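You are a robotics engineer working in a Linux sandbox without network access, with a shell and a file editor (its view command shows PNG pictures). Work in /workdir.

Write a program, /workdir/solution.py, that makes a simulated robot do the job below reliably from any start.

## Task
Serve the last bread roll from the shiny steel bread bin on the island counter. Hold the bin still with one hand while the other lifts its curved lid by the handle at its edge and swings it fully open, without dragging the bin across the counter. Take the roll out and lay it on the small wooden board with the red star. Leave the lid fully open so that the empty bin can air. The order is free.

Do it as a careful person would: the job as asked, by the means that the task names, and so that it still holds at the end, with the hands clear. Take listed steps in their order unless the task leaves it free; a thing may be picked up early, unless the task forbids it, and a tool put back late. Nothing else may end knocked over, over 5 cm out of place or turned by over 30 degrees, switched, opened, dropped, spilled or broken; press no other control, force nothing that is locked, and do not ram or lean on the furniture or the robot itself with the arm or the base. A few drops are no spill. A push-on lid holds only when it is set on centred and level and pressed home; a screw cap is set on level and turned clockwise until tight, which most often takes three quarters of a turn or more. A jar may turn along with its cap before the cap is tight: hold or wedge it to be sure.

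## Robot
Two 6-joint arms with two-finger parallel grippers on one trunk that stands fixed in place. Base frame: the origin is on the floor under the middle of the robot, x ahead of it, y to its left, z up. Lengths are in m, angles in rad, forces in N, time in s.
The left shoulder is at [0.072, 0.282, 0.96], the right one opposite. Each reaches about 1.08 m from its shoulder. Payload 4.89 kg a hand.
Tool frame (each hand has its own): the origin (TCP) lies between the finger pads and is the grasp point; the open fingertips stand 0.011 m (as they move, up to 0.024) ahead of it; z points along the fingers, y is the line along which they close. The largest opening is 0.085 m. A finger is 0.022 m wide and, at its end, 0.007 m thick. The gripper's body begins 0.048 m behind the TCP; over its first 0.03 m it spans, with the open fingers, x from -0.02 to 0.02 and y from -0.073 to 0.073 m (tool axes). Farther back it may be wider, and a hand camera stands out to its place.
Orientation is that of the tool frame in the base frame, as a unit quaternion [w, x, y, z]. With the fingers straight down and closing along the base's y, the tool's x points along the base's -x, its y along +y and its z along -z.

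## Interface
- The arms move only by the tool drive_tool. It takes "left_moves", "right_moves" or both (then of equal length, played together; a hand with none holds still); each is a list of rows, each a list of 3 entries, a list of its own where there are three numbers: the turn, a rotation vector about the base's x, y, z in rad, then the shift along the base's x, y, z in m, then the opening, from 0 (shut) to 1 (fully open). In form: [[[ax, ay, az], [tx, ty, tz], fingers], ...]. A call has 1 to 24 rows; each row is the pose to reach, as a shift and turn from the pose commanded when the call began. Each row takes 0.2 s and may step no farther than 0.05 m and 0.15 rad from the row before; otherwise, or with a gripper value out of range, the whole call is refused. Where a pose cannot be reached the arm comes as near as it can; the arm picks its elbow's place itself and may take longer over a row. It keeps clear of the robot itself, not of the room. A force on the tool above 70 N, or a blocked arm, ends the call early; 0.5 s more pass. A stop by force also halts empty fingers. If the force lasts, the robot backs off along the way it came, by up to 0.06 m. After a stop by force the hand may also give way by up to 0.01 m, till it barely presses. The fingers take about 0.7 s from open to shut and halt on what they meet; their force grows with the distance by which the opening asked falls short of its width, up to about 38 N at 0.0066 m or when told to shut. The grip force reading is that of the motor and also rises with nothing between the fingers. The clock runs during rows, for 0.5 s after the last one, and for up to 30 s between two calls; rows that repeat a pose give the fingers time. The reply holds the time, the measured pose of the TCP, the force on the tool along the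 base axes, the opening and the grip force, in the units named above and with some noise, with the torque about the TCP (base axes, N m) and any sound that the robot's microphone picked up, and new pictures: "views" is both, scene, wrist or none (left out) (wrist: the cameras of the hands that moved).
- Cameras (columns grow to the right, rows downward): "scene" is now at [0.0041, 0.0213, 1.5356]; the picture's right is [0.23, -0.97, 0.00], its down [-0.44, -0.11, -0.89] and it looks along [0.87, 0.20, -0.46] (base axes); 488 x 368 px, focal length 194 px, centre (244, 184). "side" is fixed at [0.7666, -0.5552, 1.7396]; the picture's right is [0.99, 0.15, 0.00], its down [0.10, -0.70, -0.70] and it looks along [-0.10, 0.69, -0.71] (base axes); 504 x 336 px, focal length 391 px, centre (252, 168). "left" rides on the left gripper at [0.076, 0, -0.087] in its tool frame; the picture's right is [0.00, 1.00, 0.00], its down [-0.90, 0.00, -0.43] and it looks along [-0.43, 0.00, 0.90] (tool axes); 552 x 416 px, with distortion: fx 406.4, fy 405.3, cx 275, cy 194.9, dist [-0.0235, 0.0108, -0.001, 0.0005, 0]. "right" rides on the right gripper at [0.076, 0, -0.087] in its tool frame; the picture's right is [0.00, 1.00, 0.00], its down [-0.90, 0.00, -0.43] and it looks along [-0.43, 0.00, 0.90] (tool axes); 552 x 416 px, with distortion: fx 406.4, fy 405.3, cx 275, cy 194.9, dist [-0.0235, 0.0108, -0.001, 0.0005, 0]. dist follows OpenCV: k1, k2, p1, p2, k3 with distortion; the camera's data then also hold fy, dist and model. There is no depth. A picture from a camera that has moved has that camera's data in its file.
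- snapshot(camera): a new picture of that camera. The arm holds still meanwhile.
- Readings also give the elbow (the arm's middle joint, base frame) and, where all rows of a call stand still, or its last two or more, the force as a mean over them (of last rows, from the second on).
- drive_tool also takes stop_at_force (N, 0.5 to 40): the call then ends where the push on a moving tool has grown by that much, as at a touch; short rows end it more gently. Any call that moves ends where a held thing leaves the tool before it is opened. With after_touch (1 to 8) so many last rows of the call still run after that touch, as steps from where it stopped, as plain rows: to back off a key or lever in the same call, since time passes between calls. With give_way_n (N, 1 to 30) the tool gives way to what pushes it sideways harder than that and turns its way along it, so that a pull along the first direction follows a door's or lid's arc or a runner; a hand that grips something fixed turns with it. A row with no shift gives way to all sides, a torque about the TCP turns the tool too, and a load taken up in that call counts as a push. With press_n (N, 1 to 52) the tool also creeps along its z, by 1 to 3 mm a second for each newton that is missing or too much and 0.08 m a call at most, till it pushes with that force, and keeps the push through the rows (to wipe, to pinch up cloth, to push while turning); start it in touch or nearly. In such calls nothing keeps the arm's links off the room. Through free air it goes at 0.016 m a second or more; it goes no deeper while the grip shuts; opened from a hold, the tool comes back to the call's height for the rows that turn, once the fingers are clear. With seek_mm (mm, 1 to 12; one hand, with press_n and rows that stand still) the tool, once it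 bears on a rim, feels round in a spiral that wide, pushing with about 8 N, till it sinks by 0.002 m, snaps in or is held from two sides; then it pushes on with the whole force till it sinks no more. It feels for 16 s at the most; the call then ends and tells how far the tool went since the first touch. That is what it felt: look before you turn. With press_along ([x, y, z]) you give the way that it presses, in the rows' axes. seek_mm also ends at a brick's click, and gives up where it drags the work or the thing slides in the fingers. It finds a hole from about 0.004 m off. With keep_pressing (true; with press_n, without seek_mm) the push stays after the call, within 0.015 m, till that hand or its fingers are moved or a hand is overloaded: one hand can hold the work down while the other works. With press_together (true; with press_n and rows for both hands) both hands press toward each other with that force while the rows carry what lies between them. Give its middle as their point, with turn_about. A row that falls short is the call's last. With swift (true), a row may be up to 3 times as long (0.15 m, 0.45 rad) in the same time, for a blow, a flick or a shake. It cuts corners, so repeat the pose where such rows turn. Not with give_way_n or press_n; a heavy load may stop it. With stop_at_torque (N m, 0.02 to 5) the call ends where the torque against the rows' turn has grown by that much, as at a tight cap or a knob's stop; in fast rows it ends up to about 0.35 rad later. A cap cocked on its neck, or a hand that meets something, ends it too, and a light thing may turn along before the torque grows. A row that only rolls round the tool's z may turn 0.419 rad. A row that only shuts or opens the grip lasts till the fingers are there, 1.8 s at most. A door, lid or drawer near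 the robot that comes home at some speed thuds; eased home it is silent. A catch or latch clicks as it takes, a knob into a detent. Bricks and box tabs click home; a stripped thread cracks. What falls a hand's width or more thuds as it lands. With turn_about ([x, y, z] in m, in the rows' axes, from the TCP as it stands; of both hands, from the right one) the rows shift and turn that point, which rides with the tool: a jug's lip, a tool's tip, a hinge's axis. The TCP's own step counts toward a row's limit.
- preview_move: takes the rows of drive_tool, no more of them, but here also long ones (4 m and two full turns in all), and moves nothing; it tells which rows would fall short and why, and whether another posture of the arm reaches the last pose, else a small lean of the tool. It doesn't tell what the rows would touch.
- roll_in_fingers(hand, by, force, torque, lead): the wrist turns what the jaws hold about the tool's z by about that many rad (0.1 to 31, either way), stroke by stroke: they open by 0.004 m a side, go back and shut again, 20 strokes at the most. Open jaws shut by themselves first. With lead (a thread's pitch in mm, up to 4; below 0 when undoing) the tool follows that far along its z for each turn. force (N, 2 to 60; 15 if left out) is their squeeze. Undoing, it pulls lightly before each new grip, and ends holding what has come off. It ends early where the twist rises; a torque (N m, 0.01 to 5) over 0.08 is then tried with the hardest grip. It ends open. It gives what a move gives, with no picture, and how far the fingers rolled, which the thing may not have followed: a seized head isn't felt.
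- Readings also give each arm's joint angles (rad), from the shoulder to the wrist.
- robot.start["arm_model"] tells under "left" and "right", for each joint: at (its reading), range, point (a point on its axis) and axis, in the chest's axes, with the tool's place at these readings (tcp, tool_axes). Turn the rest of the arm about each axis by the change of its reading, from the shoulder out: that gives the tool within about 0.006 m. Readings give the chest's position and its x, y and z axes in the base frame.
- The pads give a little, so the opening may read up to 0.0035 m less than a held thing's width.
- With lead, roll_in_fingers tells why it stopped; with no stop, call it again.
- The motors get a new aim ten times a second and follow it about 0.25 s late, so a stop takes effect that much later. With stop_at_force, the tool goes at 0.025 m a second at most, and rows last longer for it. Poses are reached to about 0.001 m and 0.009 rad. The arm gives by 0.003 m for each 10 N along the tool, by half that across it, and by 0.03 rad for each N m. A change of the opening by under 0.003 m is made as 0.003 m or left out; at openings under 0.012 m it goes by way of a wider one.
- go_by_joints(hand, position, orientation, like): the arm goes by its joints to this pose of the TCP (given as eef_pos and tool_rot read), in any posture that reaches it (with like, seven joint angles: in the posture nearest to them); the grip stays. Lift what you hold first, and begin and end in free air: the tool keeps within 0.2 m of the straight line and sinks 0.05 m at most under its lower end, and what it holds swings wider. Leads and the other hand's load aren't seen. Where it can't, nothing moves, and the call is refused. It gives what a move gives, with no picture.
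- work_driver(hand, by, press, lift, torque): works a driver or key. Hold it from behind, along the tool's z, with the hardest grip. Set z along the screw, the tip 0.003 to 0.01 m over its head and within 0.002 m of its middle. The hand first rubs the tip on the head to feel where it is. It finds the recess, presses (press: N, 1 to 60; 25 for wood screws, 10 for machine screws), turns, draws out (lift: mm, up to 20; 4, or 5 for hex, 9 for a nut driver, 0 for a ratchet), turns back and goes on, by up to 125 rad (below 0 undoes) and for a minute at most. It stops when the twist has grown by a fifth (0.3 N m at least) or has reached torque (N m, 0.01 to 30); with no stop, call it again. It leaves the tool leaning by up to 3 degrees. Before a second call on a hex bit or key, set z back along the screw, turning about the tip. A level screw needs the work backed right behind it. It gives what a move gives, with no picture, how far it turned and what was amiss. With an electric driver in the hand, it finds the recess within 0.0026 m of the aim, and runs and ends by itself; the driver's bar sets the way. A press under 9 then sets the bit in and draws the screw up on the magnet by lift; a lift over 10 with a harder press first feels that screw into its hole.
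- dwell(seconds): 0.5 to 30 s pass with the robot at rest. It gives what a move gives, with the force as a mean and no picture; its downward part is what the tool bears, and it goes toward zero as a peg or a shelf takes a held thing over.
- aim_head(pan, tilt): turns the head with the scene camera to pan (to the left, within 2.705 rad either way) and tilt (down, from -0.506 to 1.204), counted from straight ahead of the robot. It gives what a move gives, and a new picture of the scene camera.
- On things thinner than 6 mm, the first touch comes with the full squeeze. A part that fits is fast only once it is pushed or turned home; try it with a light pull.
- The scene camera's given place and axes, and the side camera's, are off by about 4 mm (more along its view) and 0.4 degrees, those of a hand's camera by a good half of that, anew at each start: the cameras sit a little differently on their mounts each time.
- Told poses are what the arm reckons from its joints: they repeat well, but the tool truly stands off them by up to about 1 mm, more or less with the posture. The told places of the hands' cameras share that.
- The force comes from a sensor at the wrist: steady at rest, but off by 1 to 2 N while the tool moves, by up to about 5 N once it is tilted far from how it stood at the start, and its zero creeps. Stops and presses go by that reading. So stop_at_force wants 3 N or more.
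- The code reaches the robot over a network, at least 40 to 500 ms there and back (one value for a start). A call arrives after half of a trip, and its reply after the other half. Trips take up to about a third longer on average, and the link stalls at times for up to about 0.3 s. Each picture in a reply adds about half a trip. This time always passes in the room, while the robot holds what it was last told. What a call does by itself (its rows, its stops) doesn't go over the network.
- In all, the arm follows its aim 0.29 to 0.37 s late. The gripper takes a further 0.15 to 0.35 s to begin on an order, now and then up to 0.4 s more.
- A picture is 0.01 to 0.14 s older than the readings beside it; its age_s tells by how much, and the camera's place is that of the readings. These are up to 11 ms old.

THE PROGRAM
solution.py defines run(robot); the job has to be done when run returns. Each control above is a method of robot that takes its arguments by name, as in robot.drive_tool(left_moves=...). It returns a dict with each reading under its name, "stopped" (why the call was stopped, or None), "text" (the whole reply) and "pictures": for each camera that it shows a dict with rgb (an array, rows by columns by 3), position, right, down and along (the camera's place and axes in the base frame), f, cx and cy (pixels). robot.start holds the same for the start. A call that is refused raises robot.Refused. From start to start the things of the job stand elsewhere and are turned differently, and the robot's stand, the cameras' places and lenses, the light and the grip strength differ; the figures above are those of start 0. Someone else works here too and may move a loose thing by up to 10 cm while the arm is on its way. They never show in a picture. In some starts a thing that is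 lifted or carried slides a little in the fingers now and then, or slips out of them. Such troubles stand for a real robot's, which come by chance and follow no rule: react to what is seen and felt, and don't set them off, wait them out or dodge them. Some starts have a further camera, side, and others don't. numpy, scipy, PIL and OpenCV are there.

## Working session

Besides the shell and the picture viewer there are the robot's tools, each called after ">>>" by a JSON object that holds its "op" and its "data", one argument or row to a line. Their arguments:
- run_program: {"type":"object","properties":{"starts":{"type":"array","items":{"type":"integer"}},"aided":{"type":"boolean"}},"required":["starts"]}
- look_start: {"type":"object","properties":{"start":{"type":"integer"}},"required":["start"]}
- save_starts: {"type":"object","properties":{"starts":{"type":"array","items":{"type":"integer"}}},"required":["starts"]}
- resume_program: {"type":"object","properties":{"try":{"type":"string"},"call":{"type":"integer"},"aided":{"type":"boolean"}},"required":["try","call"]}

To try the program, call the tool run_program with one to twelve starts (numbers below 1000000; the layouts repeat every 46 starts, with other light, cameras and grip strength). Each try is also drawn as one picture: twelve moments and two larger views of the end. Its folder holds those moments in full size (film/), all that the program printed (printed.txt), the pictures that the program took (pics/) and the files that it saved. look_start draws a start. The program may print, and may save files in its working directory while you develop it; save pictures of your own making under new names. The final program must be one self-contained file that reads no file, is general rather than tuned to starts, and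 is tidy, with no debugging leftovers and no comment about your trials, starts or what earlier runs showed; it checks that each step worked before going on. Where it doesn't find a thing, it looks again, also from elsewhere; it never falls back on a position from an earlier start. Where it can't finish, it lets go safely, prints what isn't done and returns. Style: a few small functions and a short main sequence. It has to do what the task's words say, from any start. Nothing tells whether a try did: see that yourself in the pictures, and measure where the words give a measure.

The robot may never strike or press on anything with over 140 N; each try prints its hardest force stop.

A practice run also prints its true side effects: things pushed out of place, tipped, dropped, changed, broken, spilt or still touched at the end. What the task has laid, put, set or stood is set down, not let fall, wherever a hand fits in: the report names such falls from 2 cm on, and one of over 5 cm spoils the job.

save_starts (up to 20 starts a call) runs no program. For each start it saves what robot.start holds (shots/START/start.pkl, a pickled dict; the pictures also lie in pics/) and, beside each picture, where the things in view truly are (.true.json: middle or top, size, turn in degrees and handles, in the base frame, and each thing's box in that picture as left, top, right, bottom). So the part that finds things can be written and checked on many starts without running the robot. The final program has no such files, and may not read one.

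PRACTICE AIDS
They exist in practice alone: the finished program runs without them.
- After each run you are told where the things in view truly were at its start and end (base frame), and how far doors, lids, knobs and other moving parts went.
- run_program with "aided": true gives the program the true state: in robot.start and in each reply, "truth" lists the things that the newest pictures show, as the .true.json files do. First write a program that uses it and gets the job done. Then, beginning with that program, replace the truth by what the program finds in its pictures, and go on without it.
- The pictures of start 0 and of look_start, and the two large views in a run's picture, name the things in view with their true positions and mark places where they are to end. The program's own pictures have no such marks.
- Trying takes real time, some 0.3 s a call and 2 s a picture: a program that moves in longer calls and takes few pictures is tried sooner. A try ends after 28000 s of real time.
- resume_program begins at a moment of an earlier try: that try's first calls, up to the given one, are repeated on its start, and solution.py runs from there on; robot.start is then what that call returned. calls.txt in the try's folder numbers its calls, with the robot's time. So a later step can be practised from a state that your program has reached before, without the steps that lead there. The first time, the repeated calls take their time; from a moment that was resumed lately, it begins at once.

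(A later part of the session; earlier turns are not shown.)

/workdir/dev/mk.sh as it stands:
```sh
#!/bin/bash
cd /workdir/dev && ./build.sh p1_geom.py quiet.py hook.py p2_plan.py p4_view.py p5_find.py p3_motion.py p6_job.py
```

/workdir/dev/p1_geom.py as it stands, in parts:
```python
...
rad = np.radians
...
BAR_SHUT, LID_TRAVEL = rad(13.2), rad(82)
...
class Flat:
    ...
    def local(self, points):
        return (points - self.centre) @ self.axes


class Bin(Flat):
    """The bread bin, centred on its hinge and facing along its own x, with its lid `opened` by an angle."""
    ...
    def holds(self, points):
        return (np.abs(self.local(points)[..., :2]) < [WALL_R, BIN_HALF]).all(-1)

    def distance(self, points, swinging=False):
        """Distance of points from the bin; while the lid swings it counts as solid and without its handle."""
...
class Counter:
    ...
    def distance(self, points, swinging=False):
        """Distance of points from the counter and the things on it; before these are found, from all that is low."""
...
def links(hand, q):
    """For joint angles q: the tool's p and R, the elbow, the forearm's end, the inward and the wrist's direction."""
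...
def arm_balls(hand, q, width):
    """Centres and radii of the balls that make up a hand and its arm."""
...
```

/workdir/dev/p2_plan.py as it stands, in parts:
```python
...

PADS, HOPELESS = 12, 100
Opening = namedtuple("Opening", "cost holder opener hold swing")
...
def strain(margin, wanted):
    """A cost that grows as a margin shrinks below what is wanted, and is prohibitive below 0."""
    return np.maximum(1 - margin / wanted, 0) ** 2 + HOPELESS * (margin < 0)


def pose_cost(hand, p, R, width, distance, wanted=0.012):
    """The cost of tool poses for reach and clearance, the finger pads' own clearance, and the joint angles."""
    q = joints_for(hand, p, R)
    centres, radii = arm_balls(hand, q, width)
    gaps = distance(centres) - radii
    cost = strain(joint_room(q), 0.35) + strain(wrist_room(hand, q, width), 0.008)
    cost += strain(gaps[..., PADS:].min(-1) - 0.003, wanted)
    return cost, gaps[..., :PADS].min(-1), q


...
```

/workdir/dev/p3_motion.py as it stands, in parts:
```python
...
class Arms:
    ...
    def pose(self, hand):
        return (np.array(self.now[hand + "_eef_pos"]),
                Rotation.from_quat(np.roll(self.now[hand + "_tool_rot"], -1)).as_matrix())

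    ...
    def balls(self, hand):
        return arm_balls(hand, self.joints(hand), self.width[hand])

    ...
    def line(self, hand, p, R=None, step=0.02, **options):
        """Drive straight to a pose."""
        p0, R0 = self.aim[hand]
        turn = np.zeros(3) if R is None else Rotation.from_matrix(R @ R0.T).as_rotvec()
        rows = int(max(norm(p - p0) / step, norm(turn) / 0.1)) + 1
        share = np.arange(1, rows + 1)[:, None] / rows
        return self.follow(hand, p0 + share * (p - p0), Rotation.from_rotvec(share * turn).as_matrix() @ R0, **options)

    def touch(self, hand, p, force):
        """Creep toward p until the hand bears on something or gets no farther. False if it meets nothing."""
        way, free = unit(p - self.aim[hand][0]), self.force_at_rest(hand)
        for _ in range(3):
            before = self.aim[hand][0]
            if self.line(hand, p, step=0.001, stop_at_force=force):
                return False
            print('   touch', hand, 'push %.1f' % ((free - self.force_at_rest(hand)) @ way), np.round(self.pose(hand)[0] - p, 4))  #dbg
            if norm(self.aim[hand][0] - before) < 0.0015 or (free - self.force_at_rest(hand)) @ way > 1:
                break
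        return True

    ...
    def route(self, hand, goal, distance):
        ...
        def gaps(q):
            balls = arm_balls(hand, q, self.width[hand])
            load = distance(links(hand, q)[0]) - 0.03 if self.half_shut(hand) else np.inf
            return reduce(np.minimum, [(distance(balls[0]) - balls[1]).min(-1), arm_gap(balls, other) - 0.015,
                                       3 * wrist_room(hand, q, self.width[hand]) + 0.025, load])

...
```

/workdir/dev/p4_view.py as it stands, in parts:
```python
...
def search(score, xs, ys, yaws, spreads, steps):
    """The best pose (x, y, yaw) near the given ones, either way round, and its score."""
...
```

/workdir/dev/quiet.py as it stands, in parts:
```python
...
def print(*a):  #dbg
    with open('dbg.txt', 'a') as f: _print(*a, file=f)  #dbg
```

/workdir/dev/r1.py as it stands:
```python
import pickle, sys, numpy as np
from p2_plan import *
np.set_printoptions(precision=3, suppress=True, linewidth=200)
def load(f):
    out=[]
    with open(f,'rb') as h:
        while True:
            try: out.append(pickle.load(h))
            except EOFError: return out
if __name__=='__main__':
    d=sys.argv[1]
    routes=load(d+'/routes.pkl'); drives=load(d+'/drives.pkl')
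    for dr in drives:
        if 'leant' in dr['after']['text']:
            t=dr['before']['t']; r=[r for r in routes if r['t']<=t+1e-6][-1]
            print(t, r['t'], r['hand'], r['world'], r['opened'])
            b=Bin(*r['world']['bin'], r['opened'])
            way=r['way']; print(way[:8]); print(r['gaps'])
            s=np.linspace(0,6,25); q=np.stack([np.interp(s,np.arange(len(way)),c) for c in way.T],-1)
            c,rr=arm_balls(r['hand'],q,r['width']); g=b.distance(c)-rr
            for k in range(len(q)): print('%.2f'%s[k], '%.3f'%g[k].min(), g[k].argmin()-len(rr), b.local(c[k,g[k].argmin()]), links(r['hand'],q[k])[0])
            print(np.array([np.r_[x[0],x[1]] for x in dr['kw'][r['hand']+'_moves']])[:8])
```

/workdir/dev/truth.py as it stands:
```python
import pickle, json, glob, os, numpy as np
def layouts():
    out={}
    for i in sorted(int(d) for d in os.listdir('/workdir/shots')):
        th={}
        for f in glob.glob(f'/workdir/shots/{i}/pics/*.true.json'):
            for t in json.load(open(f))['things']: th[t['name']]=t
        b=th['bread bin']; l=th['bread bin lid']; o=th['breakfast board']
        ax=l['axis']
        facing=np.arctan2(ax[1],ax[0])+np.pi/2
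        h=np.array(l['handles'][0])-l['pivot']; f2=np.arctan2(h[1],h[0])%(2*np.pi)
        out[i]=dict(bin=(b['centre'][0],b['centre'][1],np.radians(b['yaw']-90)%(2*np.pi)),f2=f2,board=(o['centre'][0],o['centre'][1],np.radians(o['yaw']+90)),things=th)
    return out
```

```bash
cd /workdir && for s in 2016 38; do echo == $s; grep -vE "still pressing|swing|fit_bin|lid |mount|board |bowl" runs/042_start$s/dbg.txt | cut -c1-210 | sed -n '14,200p'; done
```

```text
== 2016
   touch right push 0.2 [-0.     -0.0001  0.01  ]
   NOTE t 36.8 stopped in row 4 (right hand): the force on the tool changed by as much as was asked; the commanded pose now lies on the row's line, as far along as the tool got
   STOP right stopped in row 4 (right hand): the force on the tool changed by as much as was asked; the commanded 
   touch right push 0.3 [-0.     -0.0001  0.01  ]
   hold [-0.0005 -0.0005  0.0019] [-0.5 -1.2 32.4]
   NOTE t 75.2 stopped in row 12 (left hand): the force on the tool changed by as much as was asked; the commanded pose now lies on the row's line, as far along as the tool got
   STOP left stopped in row 12 (left hand): the force on the tool changed by as much as was asked; the commanded 
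SURVEY
   route left lack 0.000 gaps 0.059 0.141 min 0.059 bend 0.00
   travel left [-0.0005 -0.0007  0.001 ] rows 23
   route right lack 0.000 gaps 0.057 0.137 min 0.057 bend 0.00
   travel right [ 0.      0.0001 -0.0002] rows 11
LOCATE
   roll [0.8422 0.2674 0.9948] 1.25 [1.0, 0.25]
   look left 0.12
   route left lack 0.000 gaps 0.140 0.138 min 0.138 bend 0.00
   travel left [-0.0005  0.0003  0.0007] rows 6
   roll [0.8408 0.268  0.8988] 0.98 [0.98]
   carry left [0.86 0.01 2.05] z [ 0.47 -0.03 -0.88] x [-0.88  0.05 -0.47]
   carry right [110.72 103.62   0.25] z [ 0.61  0.45 -0.66] x [-0.53 -0.39 -0.75]
CARRY left 2.92
   route left lack 0.000 gaps 0.139 0.071 min 0.071 bend 0.00
   travel left [-0.0006  0.0005 -0.0012] rows 5
   roll [0.843  0.2704 0.592 ] 0.81 [0.81]
   shift [0.0018 0.0025 0.001 ]
   holds 0.0545 [1.4, 1.0, 0.9]
LAY [ 0.911 -0.084  0.99 ] 2.05
   route left lack 0.000 gaps 0.070 0.032 min 0.032 bend 1.27
   travel left [ 0.0001 -0.0008  0.0008] rows 59
   holds 0.0545 [1.0, 0.9, 1.0]
   NOTE t 150.1 the left forearm leant on something, up to 34 N
   NOTE t 150.1 hardest press of base, trunk or arm so far: 34 N
   NOTE t 154.1 the left forearm leant on something, up to 83 N
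   NOTE t 154.1 hardest press of base, trunk or arm so far: 83 N
   NOTE t 154.1 stopped in row 18 (left hand): the arm was blocked (forearm on something outside); the commanded pose is now the measured one
   STOP left stopped in row 18 (left hand): the arm was blocked (forearm on something outside); the commanded pos
   touch left push -0.8 [0.0013 0.0014 0.0373]
   NOTE t 160.8 the left forearm leant on something, up to 83 N
   NOTE t 160.8 hardest press of base, trunk or arm so far: 83 N
   NOTE t 160.8 stopped in row 21 (left hand): the arm was blocked (forearm on something outside); the commanded pose is now the measured one
   STOP left stopped in row 21 (left hand): the arm was blocked (forearm on something outside); the commanded pos
   touch left push -0.7 [0.0029 0.0016 0.0429]
   NOTE t 167.1 the left forearm leant on something, up to 80 N
   NOTE t 167.1 hardest press of base, trunk or arm so far: 83 N
   NOTE t 167.1 stopped in row 19 (left hand): the arm was blocked (forearm on something outside); the commanded pose is now the measured one
   STOP left stopped in row 19 (left hand): the arm was blocked (forearm on something outside); the commanded pos
   touch left push -0.5 [0.0038 0.0023 0.0485]
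   set down True [0.0038 0.0023 0.0235]
   NOTE t 170.6 the left forearm leant on something, up to 28 N
   NOTE t 170.6 hardest press of base, trunk or arm so far: 83 N
   NOTE t 172.5 the left forearm leant on something, up to 27 N
   NOTE t 172.5 hardest press of base, trunk or arm so far: 83 N
SURVEY
   route left lack 0.000 gaps 0.046 0.141 min 0.046 bend 1.34
   NOTE t 178.7 hardest press of base, trunk or arm so far: 83 N
   NOTE t 180.8 hardest press of base, trunk or arm so far: 83 N
   travel left [ 0.0004  0.0006 -0.0022] rows 31
LOCATE
   roll [ 0.9094 -0.0712  4.0608] 1.31 [0.67, 0.65]
   look right 0.05
   route right lack 0.000 gaps 0.137 0.114 min 0.114 bend 0.00
   NOTE t 185.4 hardest press of base, trunk or arm so far: 83 N
   travel right [ 0.0002 -0.0009 -0.0001] rows 8
   roll [ 0.9212 -0.0822  3.6252] 0.90 [0.9]
SURVEY
   route right lack 0.000 gaps 0.114 0.137 min 0.114 bend 0.00
   NOTE t 188.5 hardest press of base, trunk or arm so far: 83 N
   travel right [-0.0005  0.0004  0.0006] rows 8
OPEN 0.11925771984649644 right [ 1.    1.57  0.    0.31 -0.63 -1.  ] [ 0.    0.   -0.26 -1.  ]
   route left lack 0.000 gaps 0.141 0.075 min 0.075 bend 0.00
   NOTE t 196.1 hardest press of base, trunk or arm so far: 83 N
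   travel left [ 0.0002  0.0004 -0.0004] rows 23
   route right lack 0.000 gaps 0.137 0.059 min 0.059 bend 0.00
   NOTE t 199.7 hardest press of base, trunk or arm so far: 83 N
   travel right [-0.0003  0.0001 -0.0005] rows 14
   refit [0.8247 0.1943 2.568 ] [0.88 0.61 0.8  1.34] opened 73.0
   NOTE t 203.7 hardest press of base, trunk or arm so far: 83 N
   NOTE t 207.7 hardest press of base, trunk or arm so far: 83 N
   NOTE t 207.7 stopped in row 12 (right hand): the force on the tool changed by as much as was asked; the commanded pose now lies on the row's line, as far along as the tool got
   STOP right stopped in row 12 (right hand): the force on the tool changed by as much as was asked; the commanded
   touch right push 0.2 [ 0.0003 -0.0001  0.0086]
   NOTE t 211.3 hardest press of base, trunk or arm so far: 83 N
   NOTE t 211.3 stopped in row 5 (right hand): the force on the tool changed by as much as was asked; the commanded pose now lies on the row's line, as far along as the tool got
   STOP right stopped in row 5 (right hand): the force on the tool changed by as much as was asked; the commanded 
   touch right push 0.1 [ 0.0003 -0.0001  0.0086]
   NOTE t 215.7 hardest press of base, trunk or arm so far: 83 N
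   hold [-0.0004 -0.0002  0.0003] [ 3.   0.3 31.8]
   NOTE t 224.1 hardest press of base, trunk or arm so far: 83 N
   NOTE t 225.5 hardest press of base, trunk or arm so far: 83 N
   NOTE t 227.0 hardest press of base, trunk or arm so far: 83 N
   NOTE t 228.4 hardest press of base, trunk or arm so far: 83 N
   NOTE t 229.7 hardest press of base, trunk or arm so far: 83 N
   NOTE t 231.1 hardest press of base, trunk or arm so far: 83 N
   NOTE t 233.5 hardest press of base, trunk or arm so far: 83 N
   NOTE t 233.5 stopped in row 9 (left hand): the force on the tool changed by as much as was asked; the commanded pose now lies on the row's line, as far along as the tool got
   STOP left stopped in row 9 (left hand): the force on the tool changed by as much as was asked; the commanded p
   NOTE t 234.8 hardest press of base, trunk or arm so far: 83 N
   NOTE t 236.2 hardest press of base, trunk or arm so far: 83 N
   NOTE t 237.4 hardest press of base, trunk or arm so far: 83 N
   NOTE t 237.4 stopped in row 3 (left hand): the force on the tool changed by as much as was asked; the commanded pose now lies on the row's line, as far along as the tool got
   STOP left stopped in row 3 (left hand): the force on the tool changed by as much as was asked; the commanded p
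   NOTE t 238.8 hardest press of base, trunk or arm so far: 83 N
   NOTE t 240.1 hardest press of base, trunk or arm so far: 83 N
   NOTE t 241.6 hardest press of base, trunk or arm so far: 83 N
SURVEY
   route left lack 0.000 gaps 0.060 0.090 min 0.060 bend 0.00
   NOTE t 247.9 hardest press of base, trunk or arm so far: 83 N
   travel left [-0.0004 -0.0001  0.001 ] rows 23
   route right lack 0.000 gaps 0.030 0.137 min 0.030 bend 0.00
   NOTE t 251.5 hardest press of base, trunk or arm so far: 83 N
   travel right [ 0.0003 -0.0003  0.0011] rows 14
== 38
   touch right push -0.2 [0.0003 0.0003 0.0089]
   NOTE t 40.8 stopped in row 5 (right hand): the force on the tool changed by as much as was asked; the commanded pose now lies on the row's line, as far along as the tool got
   STOP right stopped in row 5 (right hand): the force on the tool changed by as much as was asked; the commanded 
   touch right push 0.1 [0.0008 0.0004 0.0088]
   hold [ 0.0004 -0.0001  0.0006] [ 3.6  0.8 32.5]
   NOTE t 81.5 stopped in row 11 (left hand): the force on the tool changed by as much as was asked; the commanded pose now lies on the row's line, as far along as the tool got
   STOP left stopped in row 11 (left hand): the force on the tool changed by as much as was asked; the commanded 
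SURVEY
   route left lack 0.000 gaps 0.059 0.105 min 0.059 bend 0.00
   travel left [ 0.0004 -0.0002  0.0002] rows 23
   route right lack 0.000 gaps 0.040 0.137 min 0.040 bend 0.00
   travel right [ 0.0005 -0.0005  0.    ] rows 13
LOCATE
   roll [0.841  0.268  0.8472] 1.26 [0.97, 0.28]
   look left 0.12
   route left lack 0.000 gaps 0.141 0.138 min 0.138 bend 0.00
   travel left [-0.0011  0.0006  0.0004] rows 6
   roll [0.842  0.2674 0.9948] 1.00 [1.0]
   carry left [1.1  0.   1.28] z [ 0.73  0.39 -0.56] x [0.43 0.37 0.82]
   carry right [111.72 104.48   0.25] z [ 0.6   0.45 -0.66] x [-0.52 -0.39 -0.75]
CARRY left 2.39
   route left lack 0.002 gaps 0.139 0.049 min 0.038 bend 0.00
   travel left [-0.0001 -0.0005  0.0002] rows 32
   roll [0.844  0.2668 0.8836] 0.85 [0.85]
   shift [0.0006 0.0016 0.0012]
   holds 0.0476 [1.3, 0.6, 1.2]
LAY [ 0.906 -0.104  0.987] 1.28
   route left lack 0.016 gaps 0.061 0.022 min 0.008 bend 1.85
   holds 0.0476 [1.4, 1.1, 1.3]
   route left lack 0.000 gaps 0.061 0.061 min 0.061 bend 0.00
   travel left [ 0.0005 -0.0001  0.0006] rows 1
   NOTE t 161.1 stopped in row 24 (left hand): the force on the tool changed by as much as was asked; the commanded pose now lies on the row's line, as far along as the tool got
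   STOP left stopped in row 24 (left hand): the force on the tool changed by as much as was asked; the commanded 
   touch left push 1.9 [-0.0002  0.      0.0242]
   set down True [-0.0002  0.     -0.0008]
SURVEY
   route left lack 0.001 gaps -0.004 0.141 min -0.004 bend 2.08
   travel left [ 0.0001 -0.0017  0.0004] rows 41
LOCATE
   roll [0.8436 0.2728 0.8596] 1.31 [1.0, 0.31]
   look left 0.12
   route left lack 0.000 gaps 0.141 0.138 min 0.138 bend 0.00
   travel left [-0.0003  0.0001  0.0007] rows 6
   roll [0.8436 0.2722 3.9932] 1.00 [1.0]
   carry left [0.87 0.01 1.66] z [ 0.47 -0.05 -0.88] x [-0.88  0.1  -0.47]
   carry right [114.25 105.29   0.25] z [ 0.63  0.42 -0.65] x [-0.61 -0.25 -0.75]
CARRY left 2.54
   route left lack 0.000 gaps 0.139 0.064 min 0.064 bend 0.00
   travel left [-0.0006 -0.0005 -0.    ] rows 6
   roll [0.8464 0.2748 0.6152] 0.87 [0.86]
   shift [0.0022 0.0029 0.0012]
   holds 0.0544 [0.8, 1.2, 0.6]
LAY [ 0.909 -0.085  0.99 ] 1.66
   route left lack 0.000 gaps 0.064 0.037 min 0.037 bend 1.16
   travel left [ 0.0001 -0.0001  0.0002] rows 41
   holds 0.0544 [1.3, 1.1, 1.0]
   NOTE t 239.9 the left forearm leant on something, up to 38 N
   NOTE t 239.9 hardest press of base, trunk or arm so far: 38 N
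   NOTE t 243.8 the left forearm leant on something, up to 83 N
   NOTE t 243.8 hardest press of base, trunk or arm so far: 83 N
   NOTE t 243.8 stopped in row 16 (left hand): the arm was blocked (forearm on something outside); the commanded pose is now the measured one
   STOP left stopped in row 16 (left hand): the arm was blocked (forearm on something outside); the commanded pos
   touch left push 0.2 [0.0017 0.0016 0.0384]
   NOTE t 250.8 the left forearm leant on something, up to 83 N
   NOTE t 250.8 hardest press of base, trunk or arm so far: 83 N
   NOTE t 250.8 stopped in row 20 (left hand): the arm was blocked (forearm on something outside); the commanded pose is now the measured one
   STOP left stopped in row 20 (left hand): the arm was blocked (forearm on something outside); the commanded pos
   touch left push 0.1 [0.0028 0.0022 0.0442]
   NOTE t 257.5 the left forearm leant on something, up to 79 N
   NOTE t 257.5 hardest press of base, trunk or arm so far: 83 N
   NOTE t 257.5 stopped in row 18 (left hand): the arm was blocked (forearm on something outside); the commanded pose is now the measured one
   STOP left stopped in row 18 (left hand): the arm was blocked (forearm on something outside); the commanded pos
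   touch left push 0.2 [0.0034 0.0034 0.0498]
   set down True [0.0034 0.0034 0.0248]
   NOTE t 261.5 the left forearm leant on something, up to 27 N
   NOTE t 261.5 hardest press of base, trunk or arm so far: 83 N
   NOTE t 263.6 the left forearm leant on something, up to 26 N
   NOTE t 263.6 hardest press of base, trunk or arm so far: 83 N
SURVEY
   route left lack 0.000 gaps 0.042 0.141 min 0.041 bend 0.99
   NOTE t 270.1 hardest press of base, trunk or arm so far: 83 N
   NOTE t 273.0 hardest press of base, trunk or arm so far: 83 N
   travel left [0.0003 0.0006 0.0005] rows 34
LOCATE
   roll [ 0.9134 -0.0802  0.5396] 1.64 [0.74, 0.9]
   look right 0.05
   route right lack 0.000 gaps 0.137 0.113 min 0.113 bend 0.00
   NOTE t 278.6 hardest press of base, trunk or arm so far: 83 N
   travel right [0.0002 0.0004 0.0007] rows 8
   roll [ 0.9156 -0.0804  0.4116] 0.93 [0.93]
SURVEY
   route right lack 0.000 gaps 0.112 0.137 min 0.112 bend 0.00
   NOTE t 281.8 hardest press of base, trunk or arm so far: 83 N
   travel right [-0.0005  0.      0.0003] rows 8
OPEN 0.11925771984649644 right [ 1.    1.57  0.    0.31  0.   -1.  ] [ 0.    0.   -0.26 -1.  ]
   route left lack 0.000 gaps 0.140 0.075 min 0.075 bend 0.00
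   NOTE t 290.3 hardest press of base, trunk or arm so far: 83 N
   travel left [-0.0002 -0.001  -0.0004] rows 23
   route right lack 0.000 gaps 0.138 0.058 min 0.058 bend 0.00
   NOTE t 293.6 hardest press of base, trunk or arm so far: 83 N
   travel right [-0.0006 -0.0004  0.0008] rows 12
   refit [0.8233 0.195  2.57  ] [1.11 0.44 0.88 1.2 ] opened 73.0
   NOTE t 298.0 hardest press of base, trunk or arm so far: 83 N
   NOTE t 302.1 hardest press of base, trunk or arm so far: 83 N
   NOTE t 302.1 stopped in row 11 (right hand): the force on the tool changed by as much as was asked; the commanded pose now lies on the row's line, as far along as the tool got
   STOP right stopped in row 11 (right hand): the force on the tool changed by as much as was asked; the commanded
   touch right push 0.0 [-0.     -0.0003  0.0096]
   NOTE t 305.9 hardest press of base, trunk or arm so far: 83 N
   NOTE t 305.9 stopped in row 4 (right hand): the force on the tool changed by as much as was asked; the commanded pose now lies on the row's line, as far along as the tool got
   STOP right stopped in row 4 (right hand): the force on the tool changed by as much as was asked; the commanded 
   touch right push 0.6 [-0.0001  0.0003  0.0096]
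   NOTE t 310.8 hardest press of base, trunk or arm so far: 83 N
   hold [-0.0007  0.0002  0.0018] [ 1.3  0.8 31.8]
   NOTE t 319.6 hardest press of base, trunk or arm so far: 83 N
   NOTE t 321.1 hardest press of base, trunk or arm so far: 83 N
   NOTE t 322.6 hardest press of base, trunk or arm so far: 83 N
   NOTE t 324.1 hardest press of base, trunk or arm so far: 83 N
   NOTE t 326.1 hardest press of base, trunk or arm so far: 83 N
   NOTE t 327.6 hardest press of base, trunk or arm so far: 83 N
   NOTE t 330.7 hardest press of base, trunk or arm so far: 83 N
   NOTE t 330.7 stopped in row 12 (left hand): the force on the tool changed by as much as was asked; the commanded pose now lies on the row's line, as far along as the tool got
   STOP left stopped in row 12 (left hand): the force on the tool changed by as much as was asked; the commanded 
   NOTE t 332.2 hardest press of base, trunk or arm so far: 83 N
   NOTE t 333.7 hardest press of base, trunk or arm so far: 83 N
   NOTE t 335.4 hardest press of base, trunk or arm so far: 83 N
SURVEY
   route left lack 0.000 gaps 0.059 0.141 min 0.059 bend 0.00
   NOTE t 341.1 hardest press of base, trunk or arm so far: 83 N
   travel left [-0.0004 -0.0002  0.0006] rows 23
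   route right lack 0.000 gaps 0.057 0.137 min 0.057 bend 0.00
   NOTE t 344.1 hardest press of base, trunk or arm so far: 83 N
   travel right [ 0.0005  0.0003 -0.0008] rows 11
```

View /workdir/runs/042_start2016/film.png

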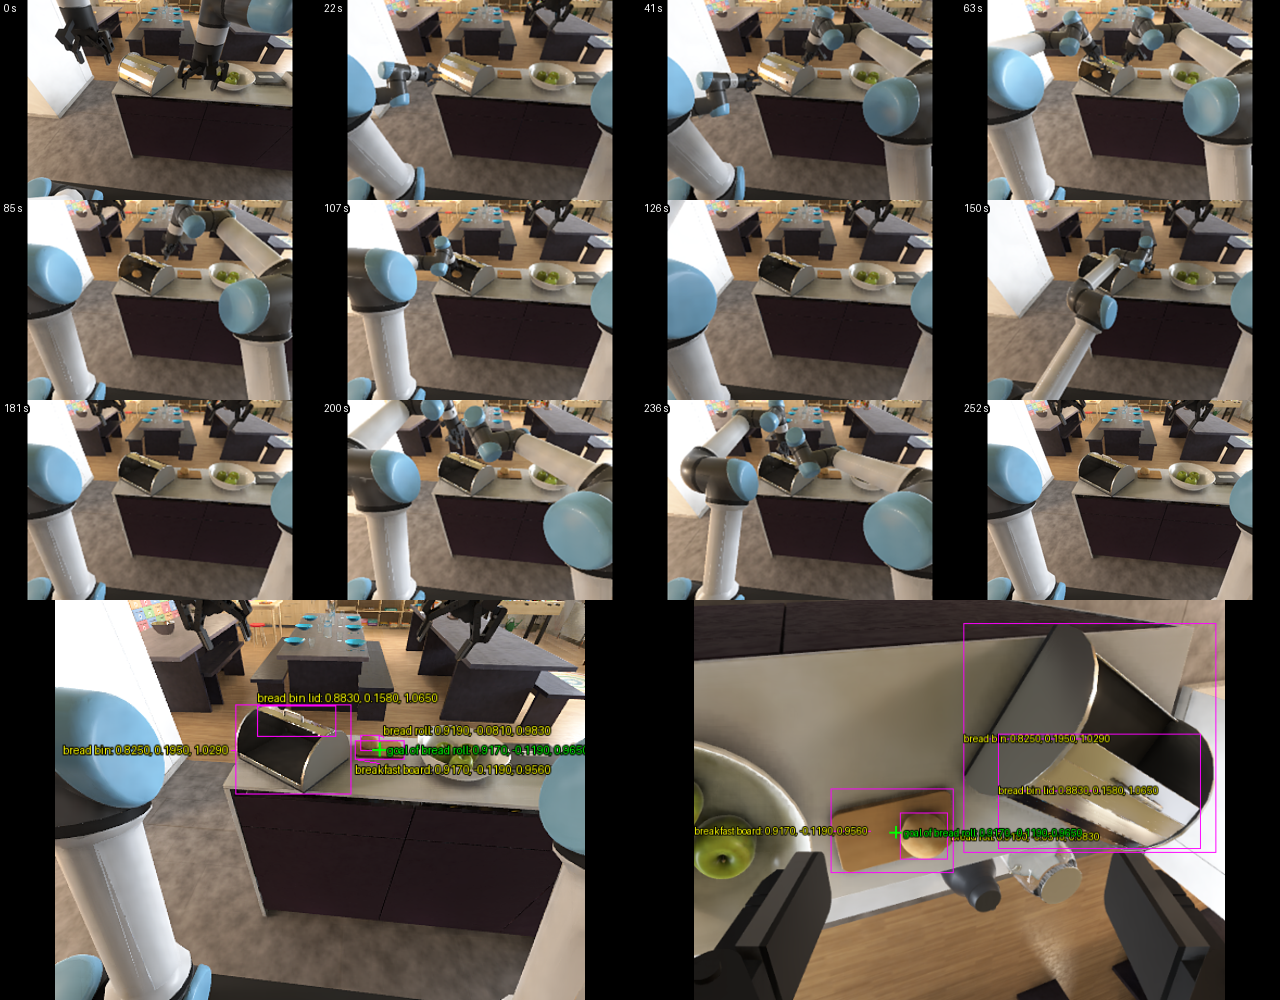

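```bash
cd /workdir/dev && cat > r6.py <<'EOF'
from r1 import *
for d in sys.argv[1:]:
    drives=load(d+'/drives.pkl'); b=Bin(0.825,0.195,rad(147),LID_TRAVEL)
    first=[k for k,x in enumerate(drives) if 'leant' in x['after']['text']][0]
    for x in drives[first-1:first+6]:
        a=x['after']; q=np.delete(a['left_joint angles'],2)
        c,r=arm_balls('left',q,0.054); g=b.distance(c)-r
        p,R,elbow,end,inward,w=links('left',q)
        print('t',a['t'],'q',q,'tcp',np.array(a['left_eef_pos']),'elbow told',np.array(a['left_elbow']),'model',elbow)
        print('    gaps',g[-15:], 'end',b.local(end),'elbow',b.local(elbow),'inward',inward@b.axes)
    print(x['aim']['left'][0], [ (y['aim']['left'][0]+y['kw']['left_moves'][-1][1]) for y in drives[first-1:first+3]])
EOF
python3 r6.py ../runs/042_start2016 ../runs/042_start38; cat ../runs/042_start2016/calls.txt | sed -n '55,75p'; ls ../runs/042_start2016/pics | tr '\n' ' '
```

```text
t 143.5 q [0.421 1.197 0.213 1.888 1.656 0.159] tcp [ 0.911 -0.084  1.009] elbow told [0.418 0.252 1.115] model [0.421 0.258 1.115]
    gaps [0.055 0.066 0.085 0.021 0.024 0.028 0.022 0.032 0.054 0.087 0.141 0.203 0.217 0.298 0.387] end [-0.009  0.107  0.198] elbow [0.373 0.167 0.135] inward [-0.154  0.988  0.   ]
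t 150.1 q [0.419 1.168 0.312 1.972 1.656 0.161] tcp [ 0.911 -0.084  0.997] elbow told [0.414 0.255 1.127] model [0.417 0.261 1.127]
    gaps [0.045 0.054 0.072 0.008 0.009 0.013 0.012 0.028 0.053 0.09  0.148 0.211 0.224 0.302 0.389] end [-0.008  0.106  0.182] elbow [0.378 0.167 0.147] inward [-0.156  0.988  0.   ]
t 154.1 q [0.417 1.14  0.368 2.025 1.656 0.161] tcp [ 0.912 -0.083  1.002] elbow told [0.41  0.257 1.138] model [0.413 0.264 1.137]
    gaps [0.043 0.053 0.071 0.008 0.008 0.012 0.016 0.033 0.06  0.097 0.156 0.22  0.232 0.307 0.392] end [-0.003  0.105  0.182] elbow [0.383 0.167 0.157] inward [-0.158  0.987  0.   ]
t 160.8 q [0.417 1.119 0.412 2.073 1.656 0.161] tcp [ 0.914 -0.083  1.008] elbow told [0.407 0.259 1.146] model [0.41  0.265 1.146]
    gaps [0.043 0.053 0.071 0.007 0.007 0.011 0.018 0.036 0.065 0.103 0.162 0.227 0.238 0.311 0.394] end [-0.     0.105  0.181] elbow [0.387 0.167 0.166] inward [-0.158  0.987  0.   ]
t 167.1 q [0.415 1.096 0.456 2.122 1.658 0.162] tcp [ 0.914 -0.082  1.013] elbow told [0.403 0.261 1.154] model [0.406 0.268 1.154]
    gaps [0.042 0.052 0.07  0.008 0.008 0.011 0.022 0.041 0.071 0.11  0.17  0.234 0.245 0.315 0.396] end [0.004 0.105 0.182] elbow [0.391 0.167 0.174] inward [-0.16   0.987  0.   ]
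t 170.6 q [0.415 1.098 0.45  2.121 1.656 0.162] tcp [ 0.915 -0.082  1.014] elbow told [0.403 0.261 1.153] model [0.406 0.267 1.154]
    gaps [0.043 0.053 0.071 0.009 0.008 0.012 0.022 0.041 0.07  0.109 0.169 0.234 0.244 0.315 0.396] end [0.004 0.105 0.182] elbow [0.391 0.167 0.174] inward [-0.16   0.987  0.   ]
t 172.5 q [0.419 1.031 0.452 2.047 1.658 0.164] tcp [ 0.899 -0.077  1.061] elbow told [0.391 0.265 1.178] model [0.393 0.272 1.178]
    gaps [0.079 0.093 0.112 0.054 0.058 0.061 0.068 0.082 0.108 0.142 0.196 0.256 0.267 0.33  0.405] end [0.018 0.11  0.233] elbow [0.404 0.171 0.198] inward [-0.156  0.988  0.   ]
[ 0.914 -0.082  1.013] [array([ 0.911, -0.084,  1.01 ]), array([ 0.911, -0.084,  0.987]), array([ 0.911, -0.084,  0.965]), array([ 0.911, -0.084,  0.978])]
t 233.0 q [0.415 1.162 0.286 1.936 1.635 0.117] tcp [ 0.909 -0.084  1.01 ] elbow told [0.414 0.256 1.129] model [0.417 0.263 1.129]
    gaps [0.05  0.062 0.081 0.018 0.023 0.025 0.025 0.039 0.062 0.096 0.151 0.213 0.225 0.303 0.389] end [-0.005  0.103  0.197] elbow [0.379 0.165 0.149] inward [-0.16   0.987  0.   ]
t 239.9 q [0.415 1.14  0.37  2.009 1.635 0.117] tcp [ 0.909 -0.084  0.998] elbow told [0.411 0.258 1.138] model [0.413 0.264 1.137]
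    gaps [0.042 0.051 0.069 0.007 0.007 0.01  0.015 0.033 0.06  0.097 0.156 0.22  0.231 0.307 0.391] end [-0.003  0.103  0.181] elbow [0.383 0.166 0.157] inward [-0.16   0.987  0.   ]
t 243.8 q [0.414 1.124 0.401 2.047 1.635 0.117] tcp [ 0.91  -0.084  1.003] elbow told [0.408 0.259 1.144] model [0.411 0.266 1.144]
    gaps [0.041 0.051 0.069 0.008 0.008 0.01  0.018 0.036 0.064 0.102 0.161 0.225 0.236 0.309 0.393] end [-0.001  0.103  0.182] elbow [0.386 0.166 0.164] inward [-0.161  0.987  0.   ]
t 250.8 q [0.414 1.101 0.447 2.098 1.637 0.117] tcp [ 0.912 -0.083  1.009] elbow told [0.404 0.261 1.153] model [0.407 0.268 1.152]
    gaps [0.042 0.051 0.069 0.007 0.007 0.01  0.021 0.04  0.069 0.108 0.168 0.233 0.243 0.314 0.396] end [0.003 0.104 0.181] elbow [0.39  0.167 0.172] inward [-0.161  0.987  0.   ]
t 257.5 q [0.412 1.079 0.49  2.145 1.637 0.117] tcp [ 0.912 -0.082  1.014] elbow told [0.4   0.264 1.161] model [0.403 0.27  1.161]
    gaps [0.041 0.05  0.068 0.008 0.007 0.01  0.025 0.044 0.075 0.115 0.175 0.24  0.249 0.318 0.398] end [0.008 0.103 0.181] elbow [0.395 0.167 0.181] inward [-0.163  0.987  0.   ]
t 261.5 q [0.412 1.08  0.485 2.142 1.634 0.117] tcp [ 0.912 -0.082  1.015] elbow told [0.401 0.263 1.16 ] model [0.403 0.27  1.16 ]
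    gaps [0.041 0.051 0.069 0.009 0.009 0.011 0.025 0.045 0.075 0.115 0.175 0.24  0.249 0.318 0.398] end [0.008 0.103 0.183] elbow [0.394 0.167 0.18 ] inward [-0.163  0.987  0.   ]
t 263.6 q [0.414 1.014 0.489 2.07  1.635 0.119] tcp [ 0.897 -0.076  1.062] elbow told [0.388 0.269 1.185] model [0.39  0.275 1.185]
    gaps [0.076 0.09  0.109 0.052 0.057 0.058 0.069 0.085 0.112 0.147 0.202 0.263 0.271 0.333 0.407] end [0.022 0.107 0.231] elbow [0.408 0.17  0.205] inward [-0.161  0.987  0.   ]
[ 0.912 -0.082  1.014] [array([ 0.909, -0.085,  1.01 ]), array([ 0.909, -0.085,  0.987]), array([ 0.909, -0.085,  0.965]), array([ 0.91 , -0.084,  0.979])]
55 115.9 s drive_tool
56 117.0 s dwell
57 118.0 s dwell
58 119.1 s dwell
59 120.2 s dwell
60 126.1 s drive_tool
61 131.7 s drive_tool
62 134.6 s drive_tool
63 135.7 s dwell
64 136.7 s dwell
65 137.8 s dwell
66 138.8 s dwell
67 138.9 s snapshot
68 139.0 s snapshot
69 139.2 s snapshot
70 139.3 s snapshot
71 143.5 s drive_tool
72 144.5 s dwell
73 150.1 s drive_tool
74 154.1 s drive_tool
75 155.1 s dwell
000_left.json 000_left.png 000_right.json 000_right.png 000_scene.json 000_scene.png 000_side.json 000_side.png 004_left.json 004_left.png 005_right.json 005_right.png 006_scene.json 006_scene.png 007_side.json 007_side.png 012_right.json 012_right.png 013_left.json 013_left.png 052_left.json 052_left.png 053_right.json 053_right.png 054_scene.json 054_scene.png 055_side.json 055_side.png 057_left.json 057_left.png 063_left.json 063_left.png 084_left.json 084_left.png 085_right.json 085_right.png 086_scene.json 086_scene.png 087_side.json 087_side.png 108_left.json 108_left.png 109_right.json 109_right.png 110_scene.json 110_scene.png 111_side.json 111_side.png 113_right.json 113_right.png 115_left.json 115_left.png 116_right.json 116_right.png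 117_scene.json 117_scene.png 118_side.json 118_side.png 122_right.json 122_right.png 123_left.json 123_left.png 154_left.json 154_left.png 155_right.json 155_right.png 156_scene.json 156_scene.png 157_side.json 157_side.png 
```

```bash
cd /workdir/dev && python3 - <<'EOF'
def sub(f,a,b):
    s=open(f).read(); assert s.count(a)==1,(f,a,s.count(a)); open(f,'w').write(s.replace(a,b))
sub('p2_plan.py','PADS, HOPELESS = 12, 100','PADS, LINKS, HOPELESS = 12, 15, 100')
sub('p2_plan.py','''def pose_cost(hand, p, R, width, distance, wanted=0.012):''','''def clearances(balls, distance):
    """How much room each ball of an arm has to spare. Those of its links feel no touch, so they need more."""
    gaps = distance(balls[0]) - balls[1]
    gaps[..., -LINKS:] -= 0.02
    return gaps


def pose_cost(hand, p, R, width, distance, wanted=0.012):''')
sub('p2_plan.py','''    centres, radii = arm_balls(hand, q, width)
    gaps = distance(centres) - radii
    cost = strain(joint_room''','''    gaps = clearances(arm_balls(hand, q, width), distance)
    cost = strain(joint_room''')
sub('p3_motion.py','[(distance(balls[0]) - balls[1]).min(-1), arm_gap','[clearances(balls, distance).min(-1), arm_gap')
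sub('p3_motion.py','''            if self.line(hand, p, step=0.001, stop_at_force=force):
                return False''','''            if self.line(hand, p, step=0.001, stop_at_force=force) or "blocked" in self.now["stopped"]:
                return False''')
sub('p3_motion.py','or gets no farther. False if it meets nothing."""','or gets no farther. False if the hand meets nothing."""')
EOF
grep -hE "^   roll" ../runs/*/dbg.txt | wc -l
cat > r7.py <<'EOF'
# roll poses inside the bin, as seen in logged runs, per layout
import glob, re, pickle, numpy as np
from truth import layouts
from p1_geom import *
L=layouts(); out={}
for f in sorted(glob.glob('../runs/*/dbg.txt')):
    i=int(re.search(r'start(\d+)',f).group(1))%46; t=open(f).read()
    m=re.search(r'   roll \[([^\]]*)\][^\n]*\n   carry',t)
    if m:
        v=np.array(m.group(1).split(),float); b=Bin(*L[i]['bin'])
        if b.holds(np.r_[v[:2],0.98]): out.setdefault(i,[]).append(v)
for i in sorted(out):
    b=Bin(*L[i]['bin']); print(i,[ (b.local(np.r_[v[:2],0.98])[:2].round(3).tolist(), int(np.degrees(v[2]-b.pose[2])%180)) for v in out[i][-3:]])
pickle.dump(out,open('rolls.pkl','wb'))
EOF
python3 r7.py
```

```text
562
0 [([0.027, -0.071], 81), ([0.028, -0.07], 82)]
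1 [([0.022, -0.071], 93), ([0.024, -0.069], 90)]
2 [([0.025, -0.07], 82), ([0.025, -0.07], 90), ([0.026, -0.069], 81)]
3 [([0.024, -0.07], 87), ([0.024, -0.07], 84), ([0.025, -0.069], 86)]
4 [([0.021, -0.07], 91), ([0.024, -0.07], 86)]
5 [([0.024, -0.071], 90), ([0.074, -0.039], 115), ([0.024, -0.073], 93)]
6 [([0.021, -0.071], 91), ([0.027, -0.071], 81), ([0.024, -0.07], 89)]
7 [([0.025, -0.07], 88), ([0.025, -0.07], 85)]
8 [([0.024, -0.07], 91), ([0.023, -0.072], 88)]
9 [([0.024, -0.072], 83), ([0.025, -0.07], 85)]
10 [([0.024, -0.067], 91), ([0.027, -0.072], 87), ([0.022, -0.069], 90)]
11 [([0.025, -0.07], 87)]
12 [([0.023, -0.07], 86), ([0.022, -0.072], 90)]
13 [([0.026, -0.071], 87), ([0.025, -0.07], 92), ([0.025, -0.068], 94)]
14 [([0.024, -0.069], 84), ([0.024, -0.07], 91), ([0.025, -0.072], 90)]
15 [([0.023, -0.071], 88), ([0.024, -0.073], 89)]
16 [([0.024, -0.069], 91), ([0.023, -0.071], 90), ([0.026, -0.071], 83)]
17 [([0.024, -0.071], 88), ([0.023, -0.071], 88), ([0.025, -0.071], 90)]
18 [([0.022, -0.07], 88), ([0.024, -0.069], 84)]
19 [([0.026, -0.071], 85), ([0.025, -0.07], 87), ([0.023, -0.071], 88)]
20 [([0.024, -0.071], 94), ([0.023, -0.072], 93)]
21 [([0.024, -0.07], 91), ([0.024, -0.071], 86), ([0.024, -0.071], 84)]
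22 [([0.026, -0.073], 91)]
23 [([0.024, -0.071], 88)]
24 [([0.026, -0.07], 92), ([0.025, -0.072], 86), ([0.027, -0.069], 86)]
25 [([0.026, -0.069], 91), ([0.023, -0.07], 93)]
26 [([0.024, -0.071], 90)]
27 [([0.023, -0.073], 87)]
28 [([0.024, -0.072], 87), ([0.025, -0.069], 89), ([0.025, -0.073], 92)]
29 [([0.024, -0.071], 83), ([0.025, -0.071], 87), ([0.024, -0.07], 88)]
30 [([0.022, -0.072], 89), ([0.023, -0.072], 83), ([0.023, -0.072], 83)]
31 [([0.024, -0.071], 91), ([0.025, -0.07], 91)]
32 [([0.023, -0.071], 85)]
33 [([0.024, -0.072], 87)]
35 [([0.027, -0.07], 85)]
38 [([0.027, -0.07], 84), ([0.025, -0.071], 86), ([0.025, -0.07], 89)]
43 [([0.026, -0.071], 87)]
44 [([0.025, -0.071], 91)]
```

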